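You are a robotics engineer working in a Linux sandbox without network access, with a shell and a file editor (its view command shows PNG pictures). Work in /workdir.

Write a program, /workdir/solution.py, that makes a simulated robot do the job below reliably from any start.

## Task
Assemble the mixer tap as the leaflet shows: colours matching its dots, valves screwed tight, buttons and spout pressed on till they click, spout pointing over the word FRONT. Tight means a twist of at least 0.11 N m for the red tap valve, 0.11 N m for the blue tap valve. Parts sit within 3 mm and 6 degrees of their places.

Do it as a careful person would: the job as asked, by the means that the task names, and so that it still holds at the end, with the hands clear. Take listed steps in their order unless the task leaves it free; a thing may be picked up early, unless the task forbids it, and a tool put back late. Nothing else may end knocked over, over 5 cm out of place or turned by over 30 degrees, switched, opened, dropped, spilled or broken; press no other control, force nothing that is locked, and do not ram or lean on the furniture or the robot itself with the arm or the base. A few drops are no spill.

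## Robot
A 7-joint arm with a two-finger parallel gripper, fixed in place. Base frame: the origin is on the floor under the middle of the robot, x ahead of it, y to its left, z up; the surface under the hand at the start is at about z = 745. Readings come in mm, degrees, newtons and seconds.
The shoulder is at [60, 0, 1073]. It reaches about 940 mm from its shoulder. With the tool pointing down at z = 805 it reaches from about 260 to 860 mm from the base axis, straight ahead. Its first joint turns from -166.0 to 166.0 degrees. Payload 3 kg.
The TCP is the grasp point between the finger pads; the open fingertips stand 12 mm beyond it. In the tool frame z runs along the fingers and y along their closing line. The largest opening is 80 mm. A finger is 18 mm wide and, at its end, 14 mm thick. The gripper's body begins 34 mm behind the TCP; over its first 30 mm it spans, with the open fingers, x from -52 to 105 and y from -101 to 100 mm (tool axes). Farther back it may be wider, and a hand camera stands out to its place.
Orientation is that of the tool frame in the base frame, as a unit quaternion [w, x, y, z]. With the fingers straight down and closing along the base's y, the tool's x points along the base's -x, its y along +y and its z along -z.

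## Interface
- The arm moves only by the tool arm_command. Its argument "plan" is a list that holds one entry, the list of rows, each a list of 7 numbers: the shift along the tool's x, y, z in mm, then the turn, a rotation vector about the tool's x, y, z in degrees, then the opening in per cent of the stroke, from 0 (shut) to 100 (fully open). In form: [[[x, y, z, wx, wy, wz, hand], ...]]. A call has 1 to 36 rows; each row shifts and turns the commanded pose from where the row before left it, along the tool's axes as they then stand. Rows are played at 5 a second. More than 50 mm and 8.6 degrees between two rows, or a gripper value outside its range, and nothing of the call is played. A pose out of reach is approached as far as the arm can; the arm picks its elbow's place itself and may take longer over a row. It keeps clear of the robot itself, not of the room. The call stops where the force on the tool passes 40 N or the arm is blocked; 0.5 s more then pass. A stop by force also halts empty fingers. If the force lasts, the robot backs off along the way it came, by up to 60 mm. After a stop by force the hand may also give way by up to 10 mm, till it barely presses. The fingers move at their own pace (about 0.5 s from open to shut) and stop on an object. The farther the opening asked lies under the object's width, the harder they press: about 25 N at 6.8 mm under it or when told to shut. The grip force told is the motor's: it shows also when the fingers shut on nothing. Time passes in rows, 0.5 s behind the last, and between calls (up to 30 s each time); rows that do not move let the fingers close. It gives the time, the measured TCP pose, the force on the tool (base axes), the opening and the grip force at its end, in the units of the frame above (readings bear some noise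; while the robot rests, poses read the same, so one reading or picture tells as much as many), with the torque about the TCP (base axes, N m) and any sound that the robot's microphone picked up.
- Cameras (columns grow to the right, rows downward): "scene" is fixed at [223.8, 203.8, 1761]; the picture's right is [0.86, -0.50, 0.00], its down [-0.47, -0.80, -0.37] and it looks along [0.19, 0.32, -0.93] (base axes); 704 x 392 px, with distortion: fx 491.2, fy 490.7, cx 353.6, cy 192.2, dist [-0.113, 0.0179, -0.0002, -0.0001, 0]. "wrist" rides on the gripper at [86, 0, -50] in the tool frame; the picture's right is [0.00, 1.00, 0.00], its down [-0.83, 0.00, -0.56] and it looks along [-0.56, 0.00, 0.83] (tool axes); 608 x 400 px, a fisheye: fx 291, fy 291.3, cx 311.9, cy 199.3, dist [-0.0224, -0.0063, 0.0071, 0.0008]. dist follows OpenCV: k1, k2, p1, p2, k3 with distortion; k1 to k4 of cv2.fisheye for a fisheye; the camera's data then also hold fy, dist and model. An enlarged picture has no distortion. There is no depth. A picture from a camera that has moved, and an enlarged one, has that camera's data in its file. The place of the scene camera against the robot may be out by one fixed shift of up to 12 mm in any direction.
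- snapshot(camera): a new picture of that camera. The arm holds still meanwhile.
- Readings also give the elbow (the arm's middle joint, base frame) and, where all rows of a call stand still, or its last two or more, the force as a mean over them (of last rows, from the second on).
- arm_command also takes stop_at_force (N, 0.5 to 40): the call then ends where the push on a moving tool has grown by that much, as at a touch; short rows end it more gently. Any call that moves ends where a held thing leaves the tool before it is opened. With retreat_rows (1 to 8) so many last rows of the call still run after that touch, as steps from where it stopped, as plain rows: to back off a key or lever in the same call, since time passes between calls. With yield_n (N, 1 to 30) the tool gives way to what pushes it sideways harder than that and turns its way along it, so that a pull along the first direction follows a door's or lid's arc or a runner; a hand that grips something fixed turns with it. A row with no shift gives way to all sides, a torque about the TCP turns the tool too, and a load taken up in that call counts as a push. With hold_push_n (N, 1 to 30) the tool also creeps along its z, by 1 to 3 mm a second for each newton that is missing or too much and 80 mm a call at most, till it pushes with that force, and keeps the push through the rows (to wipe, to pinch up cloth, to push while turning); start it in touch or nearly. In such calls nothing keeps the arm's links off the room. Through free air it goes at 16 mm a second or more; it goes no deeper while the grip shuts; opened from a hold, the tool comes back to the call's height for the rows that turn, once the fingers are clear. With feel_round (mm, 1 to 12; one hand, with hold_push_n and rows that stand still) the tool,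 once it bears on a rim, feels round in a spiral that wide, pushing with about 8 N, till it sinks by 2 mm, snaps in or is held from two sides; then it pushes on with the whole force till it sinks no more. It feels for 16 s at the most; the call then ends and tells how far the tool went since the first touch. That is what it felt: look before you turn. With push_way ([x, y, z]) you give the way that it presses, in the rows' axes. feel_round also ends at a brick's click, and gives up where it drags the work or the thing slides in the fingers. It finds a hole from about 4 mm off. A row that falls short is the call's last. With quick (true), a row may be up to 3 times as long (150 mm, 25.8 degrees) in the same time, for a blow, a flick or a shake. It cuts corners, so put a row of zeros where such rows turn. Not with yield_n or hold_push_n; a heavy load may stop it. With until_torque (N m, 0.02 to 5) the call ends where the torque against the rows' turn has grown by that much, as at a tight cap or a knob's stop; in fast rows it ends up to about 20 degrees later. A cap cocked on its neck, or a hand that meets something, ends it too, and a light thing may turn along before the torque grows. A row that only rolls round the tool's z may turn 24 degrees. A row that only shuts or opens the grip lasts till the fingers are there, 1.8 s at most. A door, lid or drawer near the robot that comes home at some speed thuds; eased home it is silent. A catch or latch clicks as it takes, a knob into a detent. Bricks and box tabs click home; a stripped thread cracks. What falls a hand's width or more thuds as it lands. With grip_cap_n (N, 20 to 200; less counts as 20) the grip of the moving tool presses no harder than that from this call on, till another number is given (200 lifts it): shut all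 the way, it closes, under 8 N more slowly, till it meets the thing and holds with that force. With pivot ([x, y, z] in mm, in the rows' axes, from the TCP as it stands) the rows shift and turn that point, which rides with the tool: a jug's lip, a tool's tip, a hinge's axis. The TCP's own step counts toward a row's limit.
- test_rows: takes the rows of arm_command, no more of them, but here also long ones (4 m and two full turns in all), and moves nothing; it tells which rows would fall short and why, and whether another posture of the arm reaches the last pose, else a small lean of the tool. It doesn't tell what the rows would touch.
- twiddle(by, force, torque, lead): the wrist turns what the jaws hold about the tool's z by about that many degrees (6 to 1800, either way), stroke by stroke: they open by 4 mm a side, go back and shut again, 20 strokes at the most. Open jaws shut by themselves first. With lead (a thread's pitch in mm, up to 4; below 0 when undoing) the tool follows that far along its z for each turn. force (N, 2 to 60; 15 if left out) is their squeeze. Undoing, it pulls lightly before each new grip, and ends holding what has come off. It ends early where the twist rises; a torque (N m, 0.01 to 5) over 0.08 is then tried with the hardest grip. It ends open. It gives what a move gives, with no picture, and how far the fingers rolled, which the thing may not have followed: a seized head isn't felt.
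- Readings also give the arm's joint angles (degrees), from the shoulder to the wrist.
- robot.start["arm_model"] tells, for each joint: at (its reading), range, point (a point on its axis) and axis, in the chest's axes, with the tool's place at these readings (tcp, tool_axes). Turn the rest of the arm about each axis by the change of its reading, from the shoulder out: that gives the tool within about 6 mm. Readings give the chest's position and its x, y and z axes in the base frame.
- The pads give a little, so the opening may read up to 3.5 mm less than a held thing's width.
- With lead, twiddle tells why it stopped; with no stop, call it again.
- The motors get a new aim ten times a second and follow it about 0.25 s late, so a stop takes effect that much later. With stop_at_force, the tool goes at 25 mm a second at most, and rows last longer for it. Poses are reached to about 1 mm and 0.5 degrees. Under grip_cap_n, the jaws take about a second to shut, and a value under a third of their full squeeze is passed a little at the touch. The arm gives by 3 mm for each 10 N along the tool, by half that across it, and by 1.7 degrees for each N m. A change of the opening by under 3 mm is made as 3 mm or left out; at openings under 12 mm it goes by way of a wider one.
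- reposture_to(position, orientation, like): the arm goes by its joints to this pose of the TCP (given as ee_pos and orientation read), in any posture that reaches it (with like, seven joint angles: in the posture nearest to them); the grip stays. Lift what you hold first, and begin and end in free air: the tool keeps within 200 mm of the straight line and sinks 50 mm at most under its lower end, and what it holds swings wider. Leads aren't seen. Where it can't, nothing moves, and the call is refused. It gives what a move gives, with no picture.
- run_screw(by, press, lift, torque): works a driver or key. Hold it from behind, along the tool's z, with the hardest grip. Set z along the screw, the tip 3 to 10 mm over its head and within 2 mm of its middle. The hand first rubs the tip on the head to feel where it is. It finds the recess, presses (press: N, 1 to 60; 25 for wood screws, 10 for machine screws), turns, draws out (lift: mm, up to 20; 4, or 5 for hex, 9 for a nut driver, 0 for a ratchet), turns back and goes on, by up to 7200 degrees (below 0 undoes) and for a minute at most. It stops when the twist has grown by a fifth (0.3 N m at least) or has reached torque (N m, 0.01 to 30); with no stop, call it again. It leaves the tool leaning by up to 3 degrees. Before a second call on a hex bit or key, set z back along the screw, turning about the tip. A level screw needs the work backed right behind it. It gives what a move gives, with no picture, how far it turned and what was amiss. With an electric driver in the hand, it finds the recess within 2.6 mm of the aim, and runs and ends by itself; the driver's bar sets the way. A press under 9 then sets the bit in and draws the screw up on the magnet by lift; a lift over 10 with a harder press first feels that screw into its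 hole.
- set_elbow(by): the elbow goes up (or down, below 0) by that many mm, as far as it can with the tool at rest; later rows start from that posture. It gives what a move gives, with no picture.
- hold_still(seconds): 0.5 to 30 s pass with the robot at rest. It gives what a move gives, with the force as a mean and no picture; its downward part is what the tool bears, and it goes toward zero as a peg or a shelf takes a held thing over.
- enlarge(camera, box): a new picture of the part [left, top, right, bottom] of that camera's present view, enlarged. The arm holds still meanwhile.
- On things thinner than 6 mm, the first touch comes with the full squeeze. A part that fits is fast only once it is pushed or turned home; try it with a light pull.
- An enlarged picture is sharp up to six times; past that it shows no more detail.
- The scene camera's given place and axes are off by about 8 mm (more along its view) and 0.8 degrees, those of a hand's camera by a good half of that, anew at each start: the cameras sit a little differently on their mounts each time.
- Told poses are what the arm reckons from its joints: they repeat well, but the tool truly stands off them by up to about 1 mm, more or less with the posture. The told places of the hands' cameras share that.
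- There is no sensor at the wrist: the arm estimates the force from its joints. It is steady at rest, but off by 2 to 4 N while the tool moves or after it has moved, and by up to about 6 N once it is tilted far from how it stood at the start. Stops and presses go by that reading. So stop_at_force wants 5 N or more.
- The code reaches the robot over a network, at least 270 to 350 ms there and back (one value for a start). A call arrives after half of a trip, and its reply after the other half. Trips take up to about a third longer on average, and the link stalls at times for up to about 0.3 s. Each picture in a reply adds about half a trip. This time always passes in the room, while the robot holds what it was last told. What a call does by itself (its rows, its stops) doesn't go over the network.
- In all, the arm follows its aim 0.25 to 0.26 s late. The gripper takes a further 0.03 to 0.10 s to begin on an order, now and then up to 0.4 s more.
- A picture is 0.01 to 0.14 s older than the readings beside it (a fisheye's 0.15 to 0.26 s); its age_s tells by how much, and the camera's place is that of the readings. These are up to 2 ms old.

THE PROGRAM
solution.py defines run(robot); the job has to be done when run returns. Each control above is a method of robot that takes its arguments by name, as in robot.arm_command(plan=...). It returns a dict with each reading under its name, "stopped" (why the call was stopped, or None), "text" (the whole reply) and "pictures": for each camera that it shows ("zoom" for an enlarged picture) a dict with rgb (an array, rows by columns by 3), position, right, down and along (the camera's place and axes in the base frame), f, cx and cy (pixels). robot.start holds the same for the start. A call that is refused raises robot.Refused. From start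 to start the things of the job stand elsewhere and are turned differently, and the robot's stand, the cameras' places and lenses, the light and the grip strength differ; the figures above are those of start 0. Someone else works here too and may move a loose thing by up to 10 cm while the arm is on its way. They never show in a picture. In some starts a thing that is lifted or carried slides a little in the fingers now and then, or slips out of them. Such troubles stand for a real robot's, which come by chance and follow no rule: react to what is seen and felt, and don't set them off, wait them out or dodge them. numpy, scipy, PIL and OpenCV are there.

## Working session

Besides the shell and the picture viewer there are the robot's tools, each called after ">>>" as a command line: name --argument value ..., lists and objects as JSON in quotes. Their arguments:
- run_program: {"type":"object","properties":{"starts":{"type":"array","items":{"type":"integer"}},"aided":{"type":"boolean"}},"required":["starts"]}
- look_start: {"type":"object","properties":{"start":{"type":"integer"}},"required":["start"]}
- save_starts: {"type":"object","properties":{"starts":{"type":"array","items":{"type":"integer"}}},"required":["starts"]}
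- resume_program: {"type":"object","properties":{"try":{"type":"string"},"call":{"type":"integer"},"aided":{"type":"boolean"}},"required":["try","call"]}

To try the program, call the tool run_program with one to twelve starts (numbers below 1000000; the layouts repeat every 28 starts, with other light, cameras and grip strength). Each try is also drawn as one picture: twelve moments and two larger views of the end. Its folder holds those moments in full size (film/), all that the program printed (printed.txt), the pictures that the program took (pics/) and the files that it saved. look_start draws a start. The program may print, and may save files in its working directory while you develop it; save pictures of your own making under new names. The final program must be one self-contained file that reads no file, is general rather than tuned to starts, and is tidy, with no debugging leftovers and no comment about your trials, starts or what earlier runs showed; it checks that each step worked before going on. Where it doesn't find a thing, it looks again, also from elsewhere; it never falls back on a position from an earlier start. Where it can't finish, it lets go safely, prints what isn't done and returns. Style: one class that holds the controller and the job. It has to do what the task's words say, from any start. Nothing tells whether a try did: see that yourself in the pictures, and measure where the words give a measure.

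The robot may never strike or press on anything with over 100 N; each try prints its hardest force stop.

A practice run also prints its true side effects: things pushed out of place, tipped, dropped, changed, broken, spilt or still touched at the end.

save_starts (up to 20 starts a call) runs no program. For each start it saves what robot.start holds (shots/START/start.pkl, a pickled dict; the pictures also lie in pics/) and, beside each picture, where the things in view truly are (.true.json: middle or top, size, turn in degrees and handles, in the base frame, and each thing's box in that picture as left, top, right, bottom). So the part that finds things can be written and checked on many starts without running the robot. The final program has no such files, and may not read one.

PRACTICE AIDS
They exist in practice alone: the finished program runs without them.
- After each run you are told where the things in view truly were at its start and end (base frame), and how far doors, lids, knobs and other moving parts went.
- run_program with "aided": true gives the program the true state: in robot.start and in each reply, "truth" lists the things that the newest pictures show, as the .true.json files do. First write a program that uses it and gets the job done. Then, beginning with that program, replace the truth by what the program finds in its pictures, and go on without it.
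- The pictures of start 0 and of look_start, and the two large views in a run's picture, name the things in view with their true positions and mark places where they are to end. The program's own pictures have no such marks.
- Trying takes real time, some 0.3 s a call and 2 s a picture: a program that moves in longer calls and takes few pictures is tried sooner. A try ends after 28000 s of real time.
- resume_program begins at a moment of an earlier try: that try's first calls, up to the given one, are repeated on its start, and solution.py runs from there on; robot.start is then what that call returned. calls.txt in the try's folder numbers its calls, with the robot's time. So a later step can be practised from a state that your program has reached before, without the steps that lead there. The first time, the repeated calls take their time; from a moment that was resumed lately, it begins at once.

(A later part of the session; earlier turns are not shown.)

View /workdir/pics/end034.png

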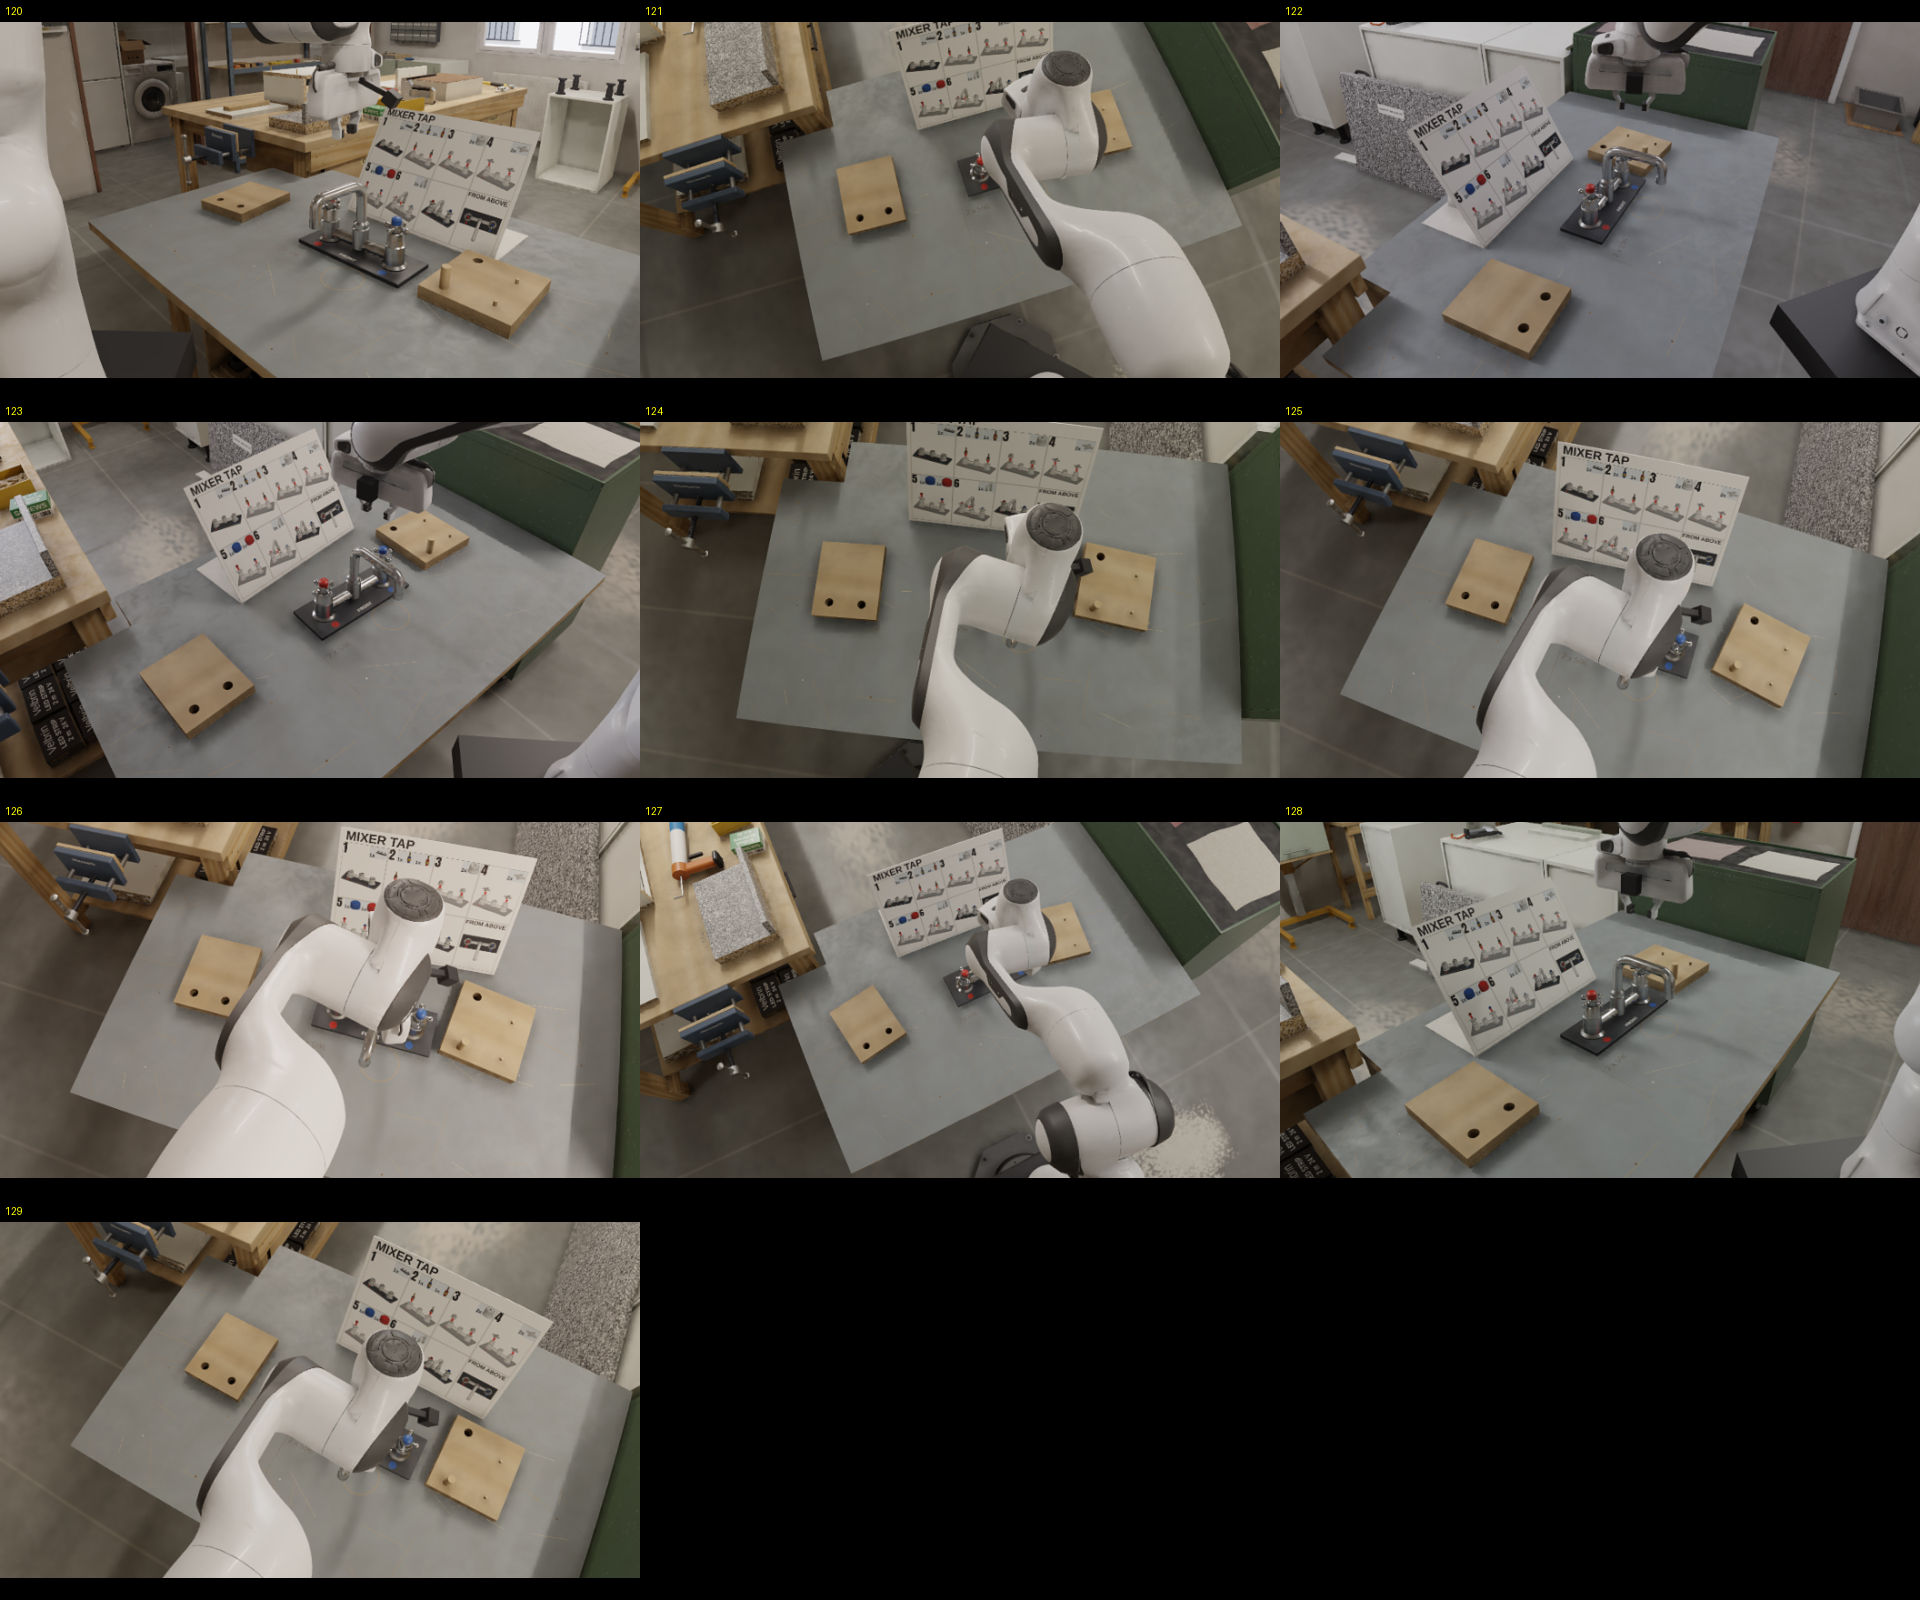

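```bash
cd /workdir; cat src/e_job.py
```

```text
    # ---------------------------------------------------------------- finding

    def bodies_in(self, shot):
        """Fits the tap to each pair of a red and a blue dot; gives (pose, score) pairs, the best first."""
        found = []
        reds, blues = ([p.at for p in self.patches(shot, c, TABLE + 12, 6, 36)] for c in ("red", "blue"))
        for red in reds:
            for blue in blues:
                if abs(length(red - blue) - 180) < 15:
                    axes = turn((heading(red - blue) - 90) * UP)
                    pose = frame((red + blue) / 2 + axes @ [41, 0, -12], axes)
                    found.append(self.match(shot, self.tap, pose, ways_of(8, 8, 8, 0, 0, 3)))
        self.log("body", [(p[:3, 3], s) for p, s in found])
        return sorted(found, key=lambda pair: -pair[1])

    def find_body(self):
        first = np.clip(self.bearing(self.tool[:3, 3]), -50, 50)
        bearings = sorted((b for b in first + np.arange(-140, 141, 35) if abs(b) < 90),
                          key=lambda b: abs(b - first) + abs(b) / 4)
        for bearing in bearings + [b - 17 for b in bearings]:
            shot = self.overview(bearing)
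            typical = np.median(shot.rgb[60:260, 150:450], axis=(0, 1))
            self.white = np.float32(typical / typical.mean())
            for pose, score in self.bodies_in(shot)[:2]:
                if score > 0.3 and self.calibrate(raised(pose, TABLE - pose[2, 3])):
                    self.outlook = self.bearing(self.body[:3, 3])
                    return
        raise Trouble("the tap body was not found")

    def calibrate(self, body):
        """Measures the body and the camera's true place from several sides; False if it is not there."""
        ahead, pairs = heading(body[:3, 0]), []
        self.jaws = 70.0
        for side, yaw, back, height in ((1, 180, 30, 190), (1, 270, 0, 90), (1, 0, 0, 90),
                                        (0, 0, 54, 130), (-1, 0, 40, 190), (-1, 0, 0, 90)):
            top = put(body, [0, side * 90, 62])
            axes = pointing(ahead + yaw)
            if self.move(frame(top + height * UP - back * axes[:, 0], axes)):
                return False
            if not pairs:
                shot = self.close_up(self.tool[:3, 3], 56)
                fingers = Record(**vars(shot.fingers))
                pose, _ = self.match(shot, fingers, shot.hand, ways_of(11, 11, 11))
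                self.log("fingers", _, self.show(shot, fingers, pose))
                self.camera_fix[:3] += (shot.hand - pose)[:3, 3] @ shot.told[:3, :3]
                pairs.append([shot, fingers, shot.hand])
            shot = self.close_up(top - 18 * UP, 62 if side else 115)
            span = 14 if len(pairs) == 1 else 6
            pose, score = self.match(shot, BODY, body, ways_of(span, span, 3, 0, 0, 1.5))
            self.log("view", pose[:3, 3], score, self.show(shot, BODY, pose))
            if score > 0.3:
                pairs.append([shot, BODY, pose])
                body = frame([*pose[:2, 3], TABLE], body[:3, :3])
            elif len(pairs) == 1:
                return False
        if len(pairs) < 5:
            return False
        for window in (0.8, 0.8, 0.5, 0.4):
            lines = [self.trace(shot, thing, pose, window) for shot, thing, pose in pairs]

            def poses(x):
                moved = shifted(body, np.r_[x[6:9], 0, 0, x[9]])
                return [moved if thing is BODY else pose for _, thing, pose in pairs]

            def misfits(x):
                return np.concatenate([self.misfit(pair[0], line, pose, x[:6])
                                       for pair, line, pose in zip(pairs, lines, poses(x))] + [0.02 * x])

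            fit = least_squares(misfits, np.r_[self.camera_fix, 0, 0, 0, 0], loss="soft_l1", f_scale=0.3)
            self.camera_fix = fit.x[:6]
            for pair, pose in zip(pairs, poses(fit.x)):
                pair[2] = pose
            body = pairs[-1][2]
        self.body, self.ahead = body, heading(body[:3, 0])
        self.log("calibrated", self.camera_fix, body[:3, 3], self.ahead, fit.fun.std())
        return True

    def seat_of(self, part):
        return self.body @ frame([0, part.side * 90, part.seat])

    def take_stock(self, aside=0):
        """Looks over the table: follows the tap if it has moved, and finds the wooden holders."""
        shot = self.overview(self.outlook + aside)
        ways = ways_of(5, 5, 0, 0, 0, 2)
        pose, score = self.match(shot, self.tap, self.body, ways)
        for other, _ in self.bodies_in(shot)[:2] if score < 0.4 else []:
            pose, score = max((pose, score), self.match(
                shot, self.tap, raised(other, self.body[2, 3] - other[2, 3]), ways), key=lambda pair: pair[1])
        self.log("stock", (pose - self.body)[:3, 3], heading(pose[:3, 0]) - self.ahead, score, self.show(shot, self.tap, pose))
        if score > 0.3 and length(put(pose, BODY.hull) - put(self.body, BODY.hull)).max() > 5:
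            self.body, self.ahead = pose, heading(pose[:3, 0])
        level = self.body[2, 3] + BOARD
        spots = [p.at for c in ("red", "blue") for p in self.patches(shot, c, level + 10, 4, 50)]
        self.boards = [b for b in self.patches(shot, "wood", level, 90, 300) if length(b.at - SHOULDER) < 1050]
        for board in self.boards:
            board.coloured, board.surveyed = sum(length(board.at - spot) < 110 for spot in spots), False
        self.log("boards", [(b.at, int(b.coloured)) for b in self.boards])
        return shot

    def follow_tap(self, shots, cover):
        """Corrects the tap's place from close pictures; False if it does not show near that place."""
        start = self.search(shots, self.tap, self.body, ways_of(3, 3), cover)
        pose, score = self.settle(shots, self.tap, start, ways_of(3, 3), cover)
        self.log("target", (pose - self.body)[:3, 3], score, self.show(shots[0], self.tap, pose))
        if score > 0.28:
            self.body = pose
        return score > 0.28

    def survey(self, board, holder):
        """Looks at a board from above and notes where the parts of that holder stand on it."""
        for _ in range(3):
            shot = self.look_down(board.at, 155, self.chance.uniform(-25, 25))
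            tops = self.patches(shot, "wood", board.at[2], 70, 300)
            if not tops:
                break
            before, top = board.at, min(tops, key=lambda t: length(t.at - board.at))
            board.at, board.hull = top.at, top.hull
            if length(board.at - before) < 35:
                break
        waiting = [p for p in self.parts if not p.done and p.holder == holder]
        scans, options = {}, []
        for part in waiting:
            if id(part.model) not in scans:
                rest = frame(np.r_[-part.model.middle[:2], part.rest])
                scans[id(part.model)] = self.scan(shot, part.model, rest, [board.at], 105, part.period, 6)
                self.log("scan", part.name, [(p[:3, 3], s) for p, s in scans[id(part.model)][:3]],
                         [self.show(shot, part.model, p) for p, s in scans[id(part.model)][:1]])
            options += [(score, pose, part) for pose, score in scans[id(part.model)] if score > 0.3]
            part.pose, part.stray = None, False
        for _, pose, part in sorted(options, key=lambda option: -option[0]):
            if part.pose is None and not self.ruled_out(part, pose):
                part.pose = pose
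                if part.kind == "spout":
                    self.post = put(pose, ring(7, (-135, 0, 47), count=8))
        return shot

    def ruled_out(self, part, pose):
        """Whether something else is known to stand there, or closer looks have twice found nothing there."""
        at = put(pose, part.model.middle)
        others = [put(self.seat_of(p) if p.done else p.pose, p.model.middle) for p in self.parts
                  if p is not part and (p.kind == part.kind if p.done else p.pose is not None)]
        return (sum(length(at - miss) < 6 for miss in part.misses) > 1
                or any(length(at - other) < 14 for other in others)
                or self.in_tap(part.model, pose))

    def grounded(self, thing, pose, within=5):
        """The pose set exactly on the table, if it is nearly there."""
        gap = put(pose, thing.hull)[:, 2].min() - self.body[2, 3]
        return raised(pose, -gap) if abs(gap) < within else pose

    def credible(self, part, pose, score):
        """Whether a fit is good enough, with the part lying on the table or on something known."""
        hull = put(pose, part.model.hull)
        height = hull[:, 2].min() - self.body[2, 3]
        gaps = cKDTree(self.obstacles(part, hull[0])).query(hull)[0]
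        rests = (abs(height) < max(5, part.model.size / 18)
                 or 0 < height < 70 and gaps[hull[:, 2] < hull[:, 2].min() + 3].min() < 7)
        return rests and score > part.sure - 0.08 * (gaps.min() > 20) and not self.ruled_out(part, pose)

    def look_on_holders(self, part, aside):
        """Looks for the part on the holders; these are sought afresh if a side to look from is given."""
        if aside is not None:
            self.take_stock(aside)
        for board in sorted(self.boards, key=lambda b: b.coloured, reverse=not part.holder)[:3]:
            shot = self.survey(board, part.holder)
            if part.pose is not None:
                board.surveyed = True
                return shot
        return None

    def look_on_tap(self, part, expected):
        """Looks from two sides for the part standing on the tap, at about the expected pose."""
        thing, shots = part.model, []
        for yaw in self.chance.uniform(-15, 0) + np.array([0, -70]):
            goal = frame(put(expected, part.grip) + 58 * UP, pointing(self.ahead + yaw))
            if not shots and length((goal - self.tool)[:2, 3]) > 30:
                self.travel(goal)
            self.move(goal)
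            shots.append(self.close_up(put(expected, np.array(part.grip) / 2), 24 + 0.45 * thing.size))
        before = self.body
        self.follow_tap(shots, [(thing, expected)])
        expected, cover = self.body @ inverse(before) @ expected, [(self.tap, self.body)]
        spin = {"valve": 30, "handle": 8, "spout": 4}.get(part.kind, 0)
        for tilt, drop in ((0, 7), (4, 16)):
            if tilt and part.kind == "spout":
                swivelled = (expected @ frame(axes=turn(yaw * UP)) for yaw in range(0, 360, 4))
                expected = max(swivelled, key=lambda pose: sum(
                    self.rate(shot, thing, pose, np.zeros((1, 6)), 2.5, cover, share=0.4) for shot in shots))
            starts = [self.search([shot], thing, expected, ways_of(0.7, 0.7, drop, tilt, tilt, spin), cover)
                      for shot in shots]
            pose, score = max((self.settle(shots, thing, start, ways_of(1, 1, 2, 1, 1, min(spin, 2)), cover)
                               for start in (expected, *starts)), key=lambda pair: pair[1])
            off = inverse(self.seat_of(part)) @ pose
            self.log("seat", off[:3, 3], turn_of(off), score, self.show(shots[0], thing, pose), self.show(shots[1], thing, pose))
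            if score > 0.33 and off[2, 3] > -3:
                part.pose, part.stray, part.on_tap = pose, True, pose
                part.fixed |= part.kind == "valve" and off[2, 3] < 7.5 and angle(off[:3, 2], UP) < 3
                return shots[0]
        return None

    def look_around(self, part, spots, span):
        """Looks from two sides for the part, which may rest anyhow at about the height of one of the spots."""
        thing, middle, cover = part.model, np.mean(spots, axis=0), [(self.tap, self.body)]
        field = span + 20 + 0.5 * thing.size + length(spots[0][:2] - middle[:2])
        shot = self.look_down(middle, field, self.chance.uniform(30, 60))
        found = [self.match(shot, thing, pose, self.leeway(thing, pose, 1.5, 10, 18, shot))
                 for (tilt, spin), some in product(part.stances, filter(len, (spots[:1], spots[1:])))
                 for pose, _ in self.scan(shot, thing, stance(thing, tilt, spin), some, span,
                                          360 if tilt % 180 else part.period, 2)]
        found = [(score, pose) for pose, score in found if score > part.sure - 0.09
                 and not self.ruled_out(part, pose) and self.contour(shot, thing, pose, cover).share > 0.5]
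        found = self.distinct(thing, found, 7, 3)
        self.log("around", spots[0], len(spots), [len(found)], self.show(shot, thing, found[0] if found else frame(middle)))
        if not found:
            return None
        other = self.look_down(middle, field, -90)
        found = [self.pin_down([shot, other], thing, pose) for pose in found]
        for pose, score in sorted(found, key=lambda pair: -pair[1]):
            self.log("stray", pose[:3, 3], pose[:3, 2], score, self.credible(part, pose, score), self.show(other, thing, pose))
            if self.credible(part, pose, score):
                part.pose, part.stray = self.grounded(thing, pose), True
                return other
        return None

    def perches(self, part, spot, eye):
        """The points on a line of sight to the table that lie just over the table or over something known."""
        points = [spot + (eye - spot) * rise / (eye - spot)[2] - 4 * UP for rise in (0, 24, 48, 72)]
        return [p for p in points if p is points[0] or (self.obstacles(part, p, 35)[:, 2] > p[2] - 17).any()]

    def new_spots(self, part, before, least, aside=0):
        """Where the table has changed since that picture, the likeliest places for the part first."""
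        shot = self.overview(self.outlook + aside) if aside else self.take_stock()
        lead = self.body[:3, 3] if part.lead is None else part.lead
        changes = sorted((change for change in self.changes(before, shot) if change[0] > least),
                         key=lambda change: length(change[1] - lead) / 150 - np.log(change[0]))
        self.log("changes", aside, [(100 * h, s[:2]) for h, s in changes[:8]])
        spots = [self.perches(part, spot, self.eye(shot)) for _, spot in changes]
        return [perches for perches in spots if len(perches) == 1][:3] if aside else spots[:6]

    def looks(self, part):
        """The places to look for the part, the likeliest first, as (method, arguments...)."""
        near, lead = 22 + 0.3 * part.model.size, part.lead

        def changed(*since):
            return [(self.look_around, perches, near) for perches in self.new_spots(part, *since)]

        if part.on_tap is not None:
            yield self.look_on_tap, part.on_tap
        elif lead is not None and part.stray:
            yield self.look_around, self.perches(part, np.r_[lead[:2], TABLE + 8], lead + 500 * UP), near
        elif lead is None or any(length((board.at - lead)[:2]) < 100 for board in self.boards):
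            yield self.look_on_holders, None
        for least, aside in ((0.06, 0), (0.02, 20), (0, -20)):
            yield from changed(self.last_view, least)
< truncated lines 256-429 >
...me(shift) @ self.held.origin
        self.log("slid", shift, self.pulled)

    def pull_holder(self, shot):
        """Draws the spout's holder nearer, until all that stands on it is within reach."""
        waiting = [p for p in self.parts if p.holder and not p.done and not p.stray and p.pose is not None]
        distance = next((d for d in range(15, 170, 5) if all(
            any(self.true_grasps(p, frame((8 - d) * self.body[:3, 0]) @ p.pose)) for p in waiting)), None)
        if distance is None or not waiting or waiting[-1].kind != "spout":
            raise Trouble("the holder can't be drawn nearer")
        self.grip(waiting[-1], shot, (-95, 0, 103))
        self.slide_holder(distance)
        self.let_go()
        self.last_view = self.take_stock()

    def lift(self):
        """Lifts the gripped part out of its place; the holder is first pushed back if it was drawn nearer."""
        part = self.held.part
        if part.kind == "spout" and not part.stray and self.pulled > 3:
            self.slide_holder(-max((d for d in np.linspace(0, self.pulled, 20) if self.reachable(
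                frame(d * self.body[:3, 0] + 30 * UP) @ self.tool)), default=0))
        up = self.held.origin[:3, 2] if angle(self.held.origin[:3, 2], UP) < 30 else UP
        if self.move(frame(26 * up) @ self.tool, pace=7, stop_at_force=30 if part.fixed else 12 if part.stray else 20):
            part.fixed = (part.on_tap is not None and part.kind in ("valve", "button", "spout")
                          and not self.heard("pop"))
            part.fast = part.fixed and part.kind != "valve"
            self.let_go()
            raise Trouble(f"the {part.name} did not come free")
        part.fixed = part.fast = False
        if part.stray and part.on_tap is None:
            self.feel_to(frame(self.way_out()) @ self.tool)

    def way_out(self):
        """The least shift that takes the held part out from under all that hangs over it."""
        part = self.held.part
        hull = put(self.tool @ self.held.pose, part.model.hull)
        obstacles = self.obstacles(part, hull[0])
        over = cKDTree(obstacles[obstacles[:, 2] > hull[:, 2].min(), :2])
        shifts = (turn(yaw * UP) @ X * far for far in range(0, 70, 8) for yaw in range(0, 360, 30))
        return next((shift for shift in shifts if over.query((hull + shift)[:, :2])[0].min() > 6
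                     and self.clear(frame(shift) @ self.tool, self.held.width, obstacles)), 0 * UP)

    def let_go(self):
        self.held = None
        self.set_jaws(self.reading["opening"] + 16)
        self.move(self.tool @ frame(-55 * UP))

    def put_down(self, goal):
        self.travel(goal)
        if not self.feel_to(raised(goal, 12)):
            self.move(goal, pace=2.5, stop_at_force=11)
        self.let_go()

    def lay_pose(self, spot, slant):
        """The tool pose that lays the held part on the spot, turned so that it is easier to stand up."""
        part, hold, origin = self.held.part, self.held.pose, self.held.origin
        way, axes = self.bearing(spot) + slant, origin[:3, :3] @ hold[:3, :3].T
        if angle(origin[:3, 2], UP) < 30:
            axes = turn((self.bearing(spot) - self.bearing(origin[:3, 3])) * UP) @ axes
        elif angle(axes[:, 2], -UP) > 40 and not part.period:
            axes = pointing(way, -22)
        else:
            axes = turn((way - heading(-origin[:3, 2])) * UP) @ axes
        goal = frame(spot - axes @ put(hold, part.model.middle) * [1, 1, 0], axes)
        return raised(goal, self.depth(goal))

    def lay_down(self):
        """Lays the held part on free table in front of the tap, if possible where it can be stood up."""
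        part, hold = self.held.part, self.held.pose
        part.stray, part.on_tap, part.pose = True, None, None
        obstacles = self.obstacles(part, self.body[:3, 3], 700)
        others = cKDTree(obstacles[:, :2])

        def room(goal):
            gap = others.query(put(goal @ hold, part.model.hull)[:, :2])[0].min()
            free = self.clear(frame(8 * self.body[:3, 0] + 2 * UP) @ goal, self.held.width + 16, obstacles)
            return self.reachable(goal), free, min(60, gap) + self.chance.uniform(0, 10)

        def handy(goal):
            grasp = self.grasp_for(part, self.grounded(part.model, frame(8 * self.body[:3, 0]) @ goal @ hold, 50))
            return grasp and grasp.rights and self.can_go(goal)

        spots = put(self.body, list(product((-150, -195, -150 - 0.6 * part.model.size), range(-120, 121, 60), [0])))
        goals = sorted((self.lay_pose(*way) for way in product(spots, (SLANT, SLANT - 25))), key=room, reverse=True)
        goal = next(filter(handy, goals[:20]), goals[0])
        part.lead = put(goal @ hold, part.model.middle)
        self.log("lay down", part.lead, angle((goal @ hold)[:3, 2], UP), room(goal), bool(handy(goal)))
        self.put_down(goal)

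    # ---------------------------------------------------------------- fitting

    def camera_low(self):
        """Whether the hand has to lean its camera down in order to hold the part upright."""
        return self.held.pose[0, 2] < -0.3

    def can_mount(self):
        kind, lean = self.held.part.kind, angle(self.held.pose[:3, 2], -UP)
        return (not self.held.rough and lean < (20 if kind == "handle" else 55)
                and (kind in ("valve", "spout") or not self.camera_low()))

    def holds_true(self):
        """Whether the hold is good for making the part fast; a valve has to turn about the tool's axis."""
        part, hold = self.held.part, self.held.pose
        return not self.camera_low() and (part.kind != "valve" or (
            angle(hold[:3, 2], -UP) < 2.5 and length(hold[:2, 3]) < 1.8 and hold[2, 3] < part.grip[2] + 6))

    def height(self):
        """How far the held part is above its seat."""
        return (self.measured() @ self.held.pose - self.seat_of(self.held.part))[2, 3]

    def carry_pose(self, height):
        """The tool pose that holds the part upright, that high above its seat."""
        part, hold = self.held.part, self.held.pose
        axes, seat = pointing(0), self.seat_of(part)[:3, 3]
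        if angle(hold[:3, 2], -UP) > 1.5:
            axes = turn(swing(axes @ hold[:3, 2], UP)) @ axes
        if self.camera_low():
            yaws = SLANT + 180 + np.array([0, 12, -12, 24, -24])
        elif part.kind in ("handle", "spout"):
            yaws = [-wrap(heading(axes @ hold[:3, 0]), part.period)]
        else:
            yaws = [0]
        turned = [turn((self.ahead + yaw) * UP) @ axes for yaw in yaws]
        poses = [frame(seat - axes @ hold[:3, 3], axes) for axes in turned]
        obstacles = self.obstacles(part, seat)
        return raised(next((pose for pose in poses if self.clear(
            raised(pose, part.halt), part.width + 16, obstacles)), poses[0]), height)

    def check_hold(self):
        """Measures where the part sits in the fingers; gives the picture."""
        part = self.held.part
        focus, span, sway = ((0, 0, 5), 105, 1) if part.kind == "spout" else (part.grip - 22 * UP, 50, 2)
        shot = self.close_up(put(self.tool @ self.held.pose, focus), span)
        expected = shot.hand @ self.held.pose
        pose, score = expected, 0.25
        for wide, slid in ((1, 0), (3, 4), (3, 16), (3, 28))[:4 if part.kind == "valve" else 2]:
            ways = ways_of(2 * wide, 1, 2.5 * wide, sway * wide, 2 * sway * wide, part.period and sway,
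                           axes=shot.hand, pivot=(shot.hand - expected)[:3, 3])
            pose, score = max((pose, score), self.match(shot, part.model, raised(expected, -slid), ways),
                              key=lambda pair: pair[1])
            if score > 0.48:
                break
        self.log("held", (inverse(shot.hand) @ pose)[:3, 3], "was", self.held.pose[:3, 3],
                 turn_of(inverse(expected) @ pose), score, self.show(shot, part.model, pose))
        self.held.pose = inverse(shot.hand) @ pose
        return shot

    def line_up(self):
        """Brings the held part over its seat and measures both in one picture."""
        part = self.held.part
        for leeway in (2, 2.5, 3, 4):
            goal = self.carry_pose(part.rims[0] + 17)
            if length((goal - self.tool)[:2, 3]) > 15:
                self.travel(goal)
            if self.feel_to(goal):
                self.rise(12)
            shot = self.check_hold()
            if not self.camera_low() and not self.follow_tap([shot], [(part.model, shot.hand @ self.held.pose)]):
                self.take_stock()
            elif length(turn_of(inverse(self.tool) @ self.carry_pose(0))) < leeway:
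                return
        raise Trouble(f"the {part.name} could not be lined up")

    def approach(self, height, **options):
        """Takes the held part's lower end over its seat and to that height, going by the measured pose."""
        part, now = self.held.part, self.measured() @ self.held.pose
        aside = self.seat_of(part)[:3, 3] - put(now, part.model.hull[:, 2].min() * UP)
        self.log("aside", aside[:2], self.height())
        return self.move(frame([*aside[:2], height - self.height()]) @ self.tool, **options)

    def lower(self):
        """Lowers the held part gently, feeling round if it bears on a rim; True if it slid on."""
        part = self.held.part
        self.approach(part.rims[0] + 9)
        unloaded = self.push()
        for height in (*np.add(part.rims, 2), part.halt):
            if self.approach(height, pace=2.5, stop_at_force=11):
                break
        for feel in (False, True, False):
            self.log("lower", self.height(), self.reading["force"])
            if self.height() < part.halt + 2.5:
                break
            if feel:
                self.play([self.tool] * 3, hold_push_n=8, feel_round=3, push_way=(-self.tool[2, :3]).tolist())
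                self.tool = self.measured()
                self.log("felt", self.reading["stopped"], self.reading["text"].splitlines()[-3:])
            elif self.push() < unloaded + 7:
                self.rise(part.halt - self.height(), pace=2.5, stop_at_force=11)
        return self.height() < part.halt + 4

    def press_home(self):
        """Presses on until the part snaps in, then takes the load off."""
        unloaded = self.push()
        for _ in range(18):
            if self.snapped or self.reading["force"][2] > unloaded + 28:
                break
            self.rise(-2)
            self.log("press", self.height(), self.reading["force"], self.snapped)
        self.rise((self.measured() - self.tool)[2, 3])
        return self.snapped

    def mount(self):
        """Puts the held part on the tap, and presses it home if it is one that clicks."""
        part = self.held.part
        for _ in range(4):
            self.line_up()
            self.snapped = False
            clicks = part.kind in ("button", "spout") and self.holds_true()
            if (self.lower() and (not clicks or self.press_home())
                    or self.rise(part.rims[0] + 17 - self.height(), pace=7, stop_at_force=12)):
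                part.on_tap = self.measured() @ self.held.pose
                part.lead, part.fixed = part.on_tap[:3, 3], clicks and self.snapped
                part.fast = part.fixed or part.kind in ("shroud", "handle")
                return
        raise Trouble(f"the {part.name} does not go on")

    def screw(self, part):
        """Screws the gripped valve tight; one that has gone tight too early is undone instead."""
        self.held = None
        for force in (20, 60, 60):
            undo = dict(by=-1200, lead=-2, force=60)
            stopped = self.note(self.robot.twiddle(**undo if part.fast else dict(
                by=1500, lead=2, force=force, torque=0.25)))
            self.tool = self.measured()
            self.log("twiddle", stopped, self.reading["ee_pos"], self.reading["fingers rolled"])
            if stopped:
                break
        part.fixed, part.fast = not part.fast, not part.fast and "torque asked" in (stopped or "")

    def in_place(self, part):
        """Whether the part, as last seen, sits fast in its place."""
        off = inverse(self.seat_of(part)) @ part.pose
        spin = wrap(heading(off[:3, 0]), part.period) if part.kind in ("handle", "spout") else 0
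        askew = np.hypot(spin, angle(off[:3, 2], UP))
        clicked = part.fixed and part.kind != "valve"
        return part.fast and askew < 5 and length(off[:3, 3]) < (5 if clicked else 2.5)

    def advance(self, part, shot):
        """Takes the found part as far toward its place as one grip allows."""
        if part.holder and not part.stray and self.grasp_for(part, part.pose) is None:
            return self.pull_holder(shot)
        self.grip(part, shot)
        if not part.fixed or part.kind == "spout":
            self.lift()
            if not self.can_mount():
                return self.lay_down()
            self.mount()
        if part.kind == "valve" and self.holds_true():
            self.screw(part)
        return self.let_go()

    def recover(self):
        """Frees the hand; a loose part in it goes back on its holder, or on the table."""
        try:
            if self.held and not self.held.part.stray:
                self.put_down(self.held.origin @ inverse(self.held.pose))
            elif self.held and not self.held.part.fixed:
                self.lay_down()
        except (Trouble, self.robot.Refused) as trouble:
            print(f"While setting a part down: {trouble}.")
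        if self.held or self.jaws == 0:
            self.let_go()

    def fit(self, part):
        self.last_view = self.take_stock()
        for _ in range(16):
            shot = self.find(part)
            if self.in_place(part):
                spin = heading(part.pose[:3, 0]) - self.ahead if part.period else 0
                self.tap = joined(self.tap, part.model, frame([0, part.side * 90, part.seat], turn(spin * UP)))
                part.done, part.pose = True, None
                self.log("DONE", part.name)
                return
            try:
                self.advance(part, shot)
            except (Trouble, self.robot.Refused) as trouble:
                print(f"Trying again: {trouble}.")
                self.log("TROUBLE", trouble)
                self.recover()
        raise Trouble(f"the {part.name} could not be fitted")

    def run(self):
        try:
            self.find_body()
            self.first_views = {aside: self.overview(self.outlook + aside) for aside in (-45, 45, 0)}
            for part in self.parts:
                self.fit(part)
        except (Trouble, self.robot.Refused) as trouble:
            print(f"Giving up: {trouble}.")
            self.recover()
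        self.rise(max(0, TABLE + 290 - self.tool[2, 3]))
        left = [part.name for part in self.parts if not part.done]
        print("Not done: " + ", ".join(left) + "." if left else "The tap is assembled.")
```

```bash
cd /workdir; sed -n 205,395p src/e_job.py
```

```text
        field = span + 20 + 0.5 * thing.size + length(spots[0][:2] - middle[:2])
        shot = self.look_down(middle, field, self.chance.uniform(30, 60))
        found = [self.match(shot, thing, pose, self.leeway(thing, pose, 1.5, 10, 18, shot))
                 for (tilt, spin), some in product(part.stances, filter(len, (spots[:1], spots[1:])))
                 for pose, _ in self.scan(shot, thing, stance(thing, tilt, spin), some, span,
                                          360 if tilt % 180 else part.period, 2)]
        found = [(score, pose) for pose, score in found if score > part.sure - 0.09
                 and not self.ruled_out(part, pose) and self.contour(shot, thing, pose, cover).share > 0.5]
        found = self.distinct(thing, found, 7, 3)
        self.log("around", spots[0], len(spots), [len(found)], self.show(shot, thing, found[0] if found else frame(middle)))
        if not found:
            return None
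        other = self.look_down(middle, field, -90)
        found = [self.pin_down([shot, other], thing, pose) for pose in found]
        for pose, score in sorted(found, key=lambda pair: -pair[1]):
            self.log("stray", pose[:3, 3], pose[:3, 2], score, self.credible(part, pose, score), self.show(other, thing, pose))
            if self.credible(part, pose, score):
                part.pose, part.stray = self.grounded(thing, pose), True
                return other
        return None

    def perches(self, part, spot, eye):
        """The points on a line of sight to the table that lie just over the table or over something known."""
        points = [spot + (eye - spot) * rise / (eye - spot)[2] - 4 * UP for rise in (0, 24, 48, 72)]
        return [p for p in points if p is points[0] or (self.obstacles(part, p, 35)[:, 2] > p[2] - 17).any()]

    def new_spots(self, part, before, least, aside=0):
        """Where the table has changed since that picture, the likeliest places for the part first."""
        shot = self.overview(self.outlook + aside) if aside else self.take_stock()
        lead = self.body[:3, 3] if part.lead is None else part.lead
        changes = sorted((change for change in self.changes(before, shot) if change[0] > least),
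                         key=lambda change: length(change[1] - lead) / 150 - np.log(change[0]))
        self.log("changes", aside, [(100 * h, s[:2]) for h, s in changes[:8]])
        spots = [self.perches(part, spot, self.eye(shot)) for _, spot in changes]
        return [perches for perches in spots if len(perches) == 1][:3] if aside else spots[:6]

    def looks(self, part):
        """The places to look for the part, the likeliest first, as (method, arguments...)."""
        near, lead = 22 + 0.3 * part.model.size, part.lead

        def changed(*since):
            return [(self.look_around, perches, near) for perches in self.new_spots(part, *since)]

        if part.on_tap is not None:
            yield self.look_on_tap, part.on_tap
        elif lead is not None and part.stray:
            yield self.look_around, self.perches(part, np.r_[lead[:2], TABLE + 8], lead + 500 * UP), near
        elif lead is None or any(length((board.at - lead)[:2]) < 100 for board in self.boards):
            yield self.look_on_holders, None
        for least, aside in ((0.06, 0), (0.02, 20), (0, -20)):
            yield from changed(self.last_view, least)
            if part.on_tap is not None:
                yield self.look_on_tap, raised(self.seat_of(part), 4)
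            yield self.look_on_holders, aside
            for way, view in self.first_views.items():
                yield from changed(view, least, way)
            for x, y in product((20, -160, 170), (200, -200, 0, 400, -400)) if aside > 0 else []:
                yield self.look_around, [put(self.body, [x, y, 12])], 110

    def find(self, part):
        """Finds the part; gives the picture in which it was seen."""
        deadline = self.reading["t"] + PATIENCE
        for look, *arguments in self.looks(part):
            if self.reading["t"] > deadline:
                break
            try:
                self.straighten()
                shot = look(part, *arguments)
                if shot and look != self.look_on_tap:
                    off = inverse(self.seat_of(part)) @ part.pose
                    seated = length(off[:2, 3]) < 5 and angle(off[:3, 2], UP) < 8
                    part.on_tap = part.pose if seated else None
                    part.fixed, part.fast = part.fixed and seated, part.fast and seated
                    part.lead = put(part.pose, part.model.middle) if part.stray else None
                if shot:
                    return shot
            except Trouble as trouble:
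                print(f"While looking for the {part.name}: {trouble}.")
        raise Trouble(f"the {part.name} was not found")

    # ---------------------------------------------------------------- taking

    def obstacles(self, part, near, radius=260):
        """Points that fill all that is known to stand near a place, but for the part itself."""
        points = np.concatenate([put(self.body, self.tap.hull), self.post, *(board.hull for board in self.boards),
                                 *(put(p.pose, p.model.hull) for p in self.parts
                                   if p is not part and p.pose is not None)])
        foot = LEAFLET
        if part.pose is not None:
            foot = max(foot, 2 + (put(inverse(self.body) @ part.pose, part.model.hull) @ [1, 0, -SLOPE]).max())
        leaflet = [(foot + SLOPE * z, y, z) for y in range(-160, 340, 15) for z in range(10, 270, 15)]
        points = np.concatenate([put(self.body, leaflet)] + [points - drop * UP for drop in (0, 14, 28, 45, 70, 95)])
        return points[(points[:, 2] > TABLE) & (length((points - near)[:, :2]) < radius)]

    def clear(self, tool, opening, obstacles):
        """Whether the hand is clear of the table and of the obstacles at that pose."""
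        boxes = hand_boxes(opening)
        if put(tool, corners(boxes))[:, 2].min() < self.body[2, 3] + 1:
            return False
        local = put(inverse(tool), obstacles)
        local = local[(local[:, 2] < 13) & (np.abs(local[:, :2]) < 108).all(1)]
        return not any(((local > low) & (local < high)).all(1).any() for low, high in boxes)

    def upright_grasps(self, part, pose, grip):
        """The ways of gripping a part that stands, as (cost, place, tool axes)."""
        up, outward = pose[:3, 2], self.bearing(pose[:3, 3])
        own = heading(pose[:3, 0]) if part.period else outward
        wish = {"valve": outward - 70, "handle": outward - 70, "spout": own}.get(part.kind, outward)
        slope = turn(swing(UP, up) * (angle(up, UP) > 6))
        for yaw in own + np.arange(0, 360, min(part.period, 180) or 15):
            for lean in range(-30 if part.stray else 0, 46 if grip or part.stray or not part.holder else 1, 3):
                cost = max(lean, -2 * lean) * (3 if part.period else 1) + abs(wrap(yaw - wish)) / 8
                yield cost, put(pose, grip or part.grip) + abs(lean) / 14 * UP, slope @ pointing(yaw, lean)

    def fallen_grasps(self, part, pose):
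        """The ways of gripping a part that does not stand; those that serve to right it cost under 100."""
        handy = self.bearing(pose[:3, 3]) + SLANT
        for rank, (place, along) in enumerate(part.holds):
            along = pose[:3, :3] @ along
            level = abs(along[2]) < 0.9
            for yaw in heading(along) + np.arange(0, 360, 180 if level else 20):
                for lean, cant in product((49, 44, 38, 30, 20, 10, 0, -10, -20), (0, 15, -15, 30, -30)):
                    axes = turn(cant * along if level else 0 * UP) @ pointing(yaw, lean)
                    gain = angle(pose[:3, 2], UP) - angle(pose[:3, 2], -axes[:, 2])
                    cost = 49 - gain if gain > 35 and not rank else 100 + 20 * rank + abs(lean)
                    yield cost + abs(cant) + abs(wrap(yaw - handy)) / 30, put(pose, place), axes

    def true_grasps(self, part, pose, grip=None):
        """Grasps within reach that leave the part as it is, the handiest first."""
        stands = angle(pose[:3, 2], UP) < 30
        options = self.upright_grasps(part, pose, grip) if stands else self.fallen_grasps(part, pose)
        for cost, place, axes in sorted(options, key=lambda option: option[0]):
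            tool = frame(place, axes)
            if self.reachable(tool) and self.reachable(raised(tool, 55 if part.stray else 140)):
                for height in range(3) if stands else range(0, 9, 2):
                    yield Record(tool=raised(tool, height), opening=part.width + 14, rough=False, stands=stands,
                                 rights=stands or cost < 100)

    def rough_grasps(self, part, pose):
        """Grasps from any side, which may turn the part and serve only to get it out into the open."""
        hull, options = put(pose, part.model.hull), []
        for (place, _), yaw, lean in product(part.holds, range(0, 360, 10), range(-32, 57, 8)):
            tool = frame(put(pose, place), pointing(yaw, lean))
            x, y, _ = put(inverse(tool), hull).T
            y = y[(np.abs(x) < 11) & (np.abs(y) < 45)]
            if np.ptp(y) < 70 and self.reachable(tool) and self.reachable(raised(tool, 55)):
                options.append((np.ptp(y) + abs(lean) / 2, np.ptp(y), tool @ frame((y.min() + y.max()) / 2 * Y)))
        for _, width, tool in sorted(options, key=lambda option: option[0]):
            for height in range(0, 13, 3):
                yield Record(tool=raised(tool, height), opening=width + 8, rough=True, stands=False, rights=False)

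    def grasp_for(self, part, pose, grip=None):
        """The handiest grasp that is clear of all else, or None."""
        around = self.obstacles(part, pose[:3, 3], 320)
        with_part = np.r_[around, put(pose, part.model.hull)]
        grasps = chain(self.true_grasps(part, pose, grip), self.rough_grasps(part, pose) if part.stray else [])
        return next((g for g in grasps if self.clear(g.tool, g.opening, around if g.stands else with_part)
                     and (not part.stray or self.untried(part, g.tool) and self.can_go(g.tool))), None)

    @staticmethod
    def untried(part, tool):
        return all(length((tool - other)[:3, 3]) > 12 or length(turn_of(inverse(other) @ tool)) > 14
                   for other in part.failed)

    def look_closer(self, part, shot):
        """Measures the part anew from the hand's present place; gives its pose and that picture."""
        thing, pose = part.model, part.pose
        near = self.close_up(put(pose, thing.middle), 22 + 0.45 * thing.size)
        spin = part.period and min(4, 200 / thing.size)
        ways = self.leeway(thing, pose, 3, 4) if part.stray else ways_of(4, 4, 0, 0, 0, spin)
        again, score = self.match(near, thing, pose, ways)
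        self.log("near", again[:3, 3] - pose[:3, 3], score, self.show(near, thing, again))
        if score < min(0.28, part.sure - 0.03) or length(put(again, thing.middle) - put(pose, thing.middle)) > 5:
            part.lead, part.stray = put(pose, thing.middle), True
            part.misses.append(part.lead)
            raise Trouble(f"the {part.name} is not where it was seen")
        ways = self.leeway(thing, pose, 1, 3) if part.stray else ways_of(1, 1, 1, 0, 0, spin)
        pose, _ = max((self.settle([shot, near], thing, start, ways) for start in (pose, again)),
                      key=lambda pair: pair[1])
        self.log("both", pose[:3, 3], heading(pose[:3, 0]), pose[:3, 2], _)
        return self.grounded(thing, pose), near

    def grip(self, part, shot, grip=None):
        grasp = self.grasp_for(part, part.pose, grip)
        if grasp is None:
            part.failed.clear()
            raise Trouble(f"the hand can't get at the {part.name}")
        try:
            self.close_on(part, shot, grasp, grip)
        except Trouble:
            part.failed.append(grasp.tool)
```

```bash
cd /workdir; cat src/b_models.py
```

```text
def valve_model(colour):
    corners = ring(10.9, 0 * UP, count=6)
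    return model(
        [lathe([(7.3, -18, 1), (7.3, -10, 0), (8.3, -10, 0), (9.3, -9, 1), (9.3, 0, 0),
                (12, 0, 1), (12, 2, 1), (9.4, 2, 0), (9.4, 16, 0), (9, 16, 0), (9, 21.5, 0),
                (8, 22.5, 1), (4, 22.5, 0), (4, 51, 1), (3.2, 52, 1)])],
        [corners + 16 * UP] + [[c + 2 * UP, c + 16 * UP] for c in corners[:6]],
        paint={colour: ring(9.05, 18.5 * UP)})


def button_model(colour):
    return model([lathe([(10.5, 0, 1), (10.5, 11, 1), (7, 13.2, 0), (0.1, 14, 0)])],
                 paint={colour: np.r_[ring(10.55, 5 * UP), ring(9.5, 11.8 * UP)]})


def shroud_model():
    return model([lathe([(18.4, 0, 1), (18.4, 2, 0), (16.5, 10, 0), (16.5, 24.5, 0), (14, 27, 1)])],
                 [ring(4.75, 27.05 * UP), ring(13.5, -0.05 * UP)])


def handle_model():
    arm = [(4, 12, 0), (4, 19.5, 0), (5.8, 22.5, 0), (5.8, 26, 0), (3.3, 29, 1)]
    return model([lathe([(11.1, 0, 0), (12.5, 1.4, 0), (12.5, 14.6, 0), (11.1, 16, 1)])]
                 + [lathe(arm, 8 * UP, way) for way in (X, Y, -X, -Y)],
                 [ring(5.4, 16.05 * UP)])


def spout_model():
    """Origin under the collar; the outlet lies toward -x."""
    arc = np.linspace(0, np.pi / 2, 6)
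    path = ([(0, 0, 16)] + [(34 * np.cos(a) - 34, 0, 66.2 + 34 * np.sin(a)) for a in arc]
            + [(-115.2 - 20 * np.sin(a), 0, 80.2 + 20 * np.cos(a)) for a in arc] + [(-135.2, 0, 62)])
    return model(pipe(path, 11) + [
        lathe([(9.5, -18, 1), (9.5, 0, 0), (15.9, 0, 1), (15.9, 10.8, 1), (11, 16, 1)]),
        lathe([(12, 47, 1), (12, 62, 1)], (-135.2, 0, 0))],
        [ring(9.5, z * UP) for z in (-13.7, -11.9, -6.6, -4.8)], step=2)


def column_model(outer, face, bore, at=0 * UP):
    """A socket column, from its top face down."""
    return ([lathe([(outer, -25, 0), (outer, face - outer, 1), (face, 0, 1)], at)],
            [ring(bore, at + 0.05 * UP)])


def body_model():
    """Origin on the table; FRONT lies toward -x, the red side toward +y."""
    solids, lines, paint = [], [], {}
    for colour, y in (("red", 90), ("blue", -90)):
        column, bore = column_model(20.9, 18.9, 10.7, np.array([0, y, 62]))
        dot = np.array([-41, y, 12.3])
        solids += column
        lines += bore + [ring(9, dot)]
        paint[colour] = ring(5, dot)
    column, bore = column_model(18, 16, 11, 70 * UP)
    boxes = [((-55, -140, 0), (55, 140, 12)), ((-21, -111, 12), (21, 111, 37)), ((-12, -70, 37), (12, 70, 54))]
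    return model(solids + column, lines + bore, boxes, paint, step=1.5)


def finger_model(opening):
    """The fingers in the tool frame, with the borders of their dark pads."""
    lines, boxes = [], []
    for side in (1, -1):
        def at(x, y, z):
            return np.array([x, side * (opening / 2 + y), z])
        lines += [[at(8.6, 0.8, -5.8), at(8.6, 7.5, -5.8)], [at(-8.6, 0.8, -5.8), at(-8.6, 7, -5.8)],
                  [at(8.6, 9.4, -5), at(8.6, 9.6, 8)]]
        boxes += [np.sort([at(-8.4, 0, -5.6), at(8.4, 15, 12)], axis=0),
                  np.sort([at(-10, 12, -36), at(10, 40, -8)], axis=0)]
    return model(lines=lines, boxes=boxes, step=0.4)


def hand_boxes(opening):
    """Boxes in the tool frame that hold the hand, its camera and the wrist, with a margin."""
    boxes = [((-24, -105, -112), (24, 105, -32)), ((-56, -20, -91), (-24, 20, -46)),
             ((70, -16, -90), (108, 16, -34)), ((24, -16, -90), (70, 16, -55)),
             ((-47, -47, -150), (47, 47, -105)), ((-95, -95, -260), (95, 95, -150))]
    for width, inner, outer, back, front in ((9.2, -1, 16, -6, 12.7), (11, 2, 26, -20, -6), (13, 8, 40, -32, -20)):
        boxes += [((-width, side * (opening / 2 + inner), back), (width, side * (opening / 2 + outer), front))
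                  for side in (1, -1)]
    return np.sort(np.array(boxes, float), axis=1)


def corners(boxes):
    return np.array([box[pick, range(3)] for box in boxes for pick in np.ndindex(2, 2, 2)])


def stance(thing, tilt, spin=0):
    """The pose in which the thing rests on the origin when it is spun about its z, then tilted about x."""
    axes = turn(tilt * X) @ turn(spin * UP)
    return frame(-np.r_[(axes @ thing.middle)[:2], (thing.hull @ axes[2]).min()], axes)


# The wrist camera's told pose in the tool frame; its axes are right, down, along.
MOUNT = frame((86.2, 0, -50.5), turn(-34.2 * Y) @ turn(90 * UP))
EDGE_WAYS = 12
SHOULDER = np.array([60, 0, 1073])
TABLE = 745
BOARD = 26
BODY = body_model()
# The room behind the body that is left to the leaflet: where its foot may begin, and how it leans back.
LEAFLET, SLOPE = 150, 0.7
# Toward this side of straight ahead the hand leans when it turns a fallen part upright.
SLANT = -50
# Seconds after which the search for a part is given up.
PATIENCE = 1000

# seat: height on the body; rest: height on the holder; grip: the TCP's place in an upright part and
# width: the opening there; holds: places and directions of the stretches where a fallen part is gripped,
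# first the one to stand it up by; rims and halt: how far above its seat it has a rim to pass and stops
# sliding on; period: symmetry of turning; stances: tilts and spins at which it may come to rest;
# sure: the score from which a fit is believed among other things.
ANY_TILT = [(tilt, 0) for tilt in (0, 22, 45, 68, 92, 115, 138, 160, 180)]
KINDS = {
    "valve": dict(holder=0, seat=62, rest=0, grip=(0, 0, 20.5), width=18.4, rims=(18,), halt=5.5, period=60,
                  holds=((15 * UP, UP), (42 * UP, UP), (-8 * UP, UP)),
                  stances=[(tilt, 0) for tilt in (0, 18, 38, 58, 78, 99, 120)], sure=0.31),
    "shroud": dict(holder=0, seat=62, rest=0, grip=(0, 0, 23), width=33, rims=(52, 27), halt=0, period=0,
                   holds=((18 * UP, UP),), stances=ANY_TILT, sure=0.37),
    "handle": dict(holder=1, seat=89, rest=2, grip=(0, 0, 13), width=57.3, rims=(25,), halt=0, period=90,
                   holds=((8 * UP, X), (8 * UP, Y)),
                   stances=[(0, 0)] + [(tilt, spin) for tilt in (20, 42, 75) for spin in (0, 45)], sure=0.27),
    "button": dict(holder=0, seat=106, rest=0, grip=(0, 0, 13.5), width=20.2, rims=(10,), halt=6, period=0,
                   holds=((7 * UP, UP),), stances=ANY_TILT, sure=0.33),
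    "spout": dict(holder=1, seat=70, rest=0, grip=(-54, 0, 103), width=21.4, rims=(18,), halt=1, period=360,
                  holds=((48 * UP, UP), ((-54, 0, 100), X), ((-95, 0, 100), X)), sure=0.34,
                  stances=[(10, 90)] + [(side * tilt, spin) for side in (1, -1)
                                        for tilt, spin in ((92, 0), (112, 0), (72, 0), (92, 16), (92, -16))]),
}


def parts():
    """The parts in the leaflet's order."""
    shroud, handle = shroud_model(), handle_model()
    sides = (("red", 1), ("blue", -1))
    listed = ([(f"{colour} valve", side, valve_model(colour)) for colour, side in sides]
              + [(f"{colour} side's shroud", side, shroud) for colour, side in sides]
              + [(f"{colour} side's handle", side, handle) for colour, side in sides]
              + [(f"{colour} button", side, button_model(colour)) for colour, side in sides]
              + [("spout", 0, spout_model())])
    return [Record(name=name, kind=name.split()[-1], side=side, model=thing, pose=None, stray=False,
                   lead=None, on_tap=None, misses=[], failed=[], fixed=False, fast=False, done=False,
                   **KINDS[name.split()[-1]]) for name, side, thing in listed]


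class Trouble(Exception):
    """A step did not work out."""


class MixerTapJob:
    def __init__(self, robot):
        self.robot = robot
        self.chance = np.random.default_rng(1)
        self.camera_fix = np.zeros(6)
        self.white = np.ones(3, np.float32)
        self.reading = robot.start
        self.lens = self.develop(robot.start["pictures"]["wrist"])
        self.tool = self.measured()
        self.jaws = 80.0
        self.snapped = False
        self.tap = BODY
        self.body = None
        self.ahead = 0.0
        self.outlook = 0.0
        self.first_views = {}
        self.last_view = None
        self.boards = []
        self.post = np.zeros((0, 3))
        self.pulled = 0.0
        self.held = None
        self.parts = parts()
```

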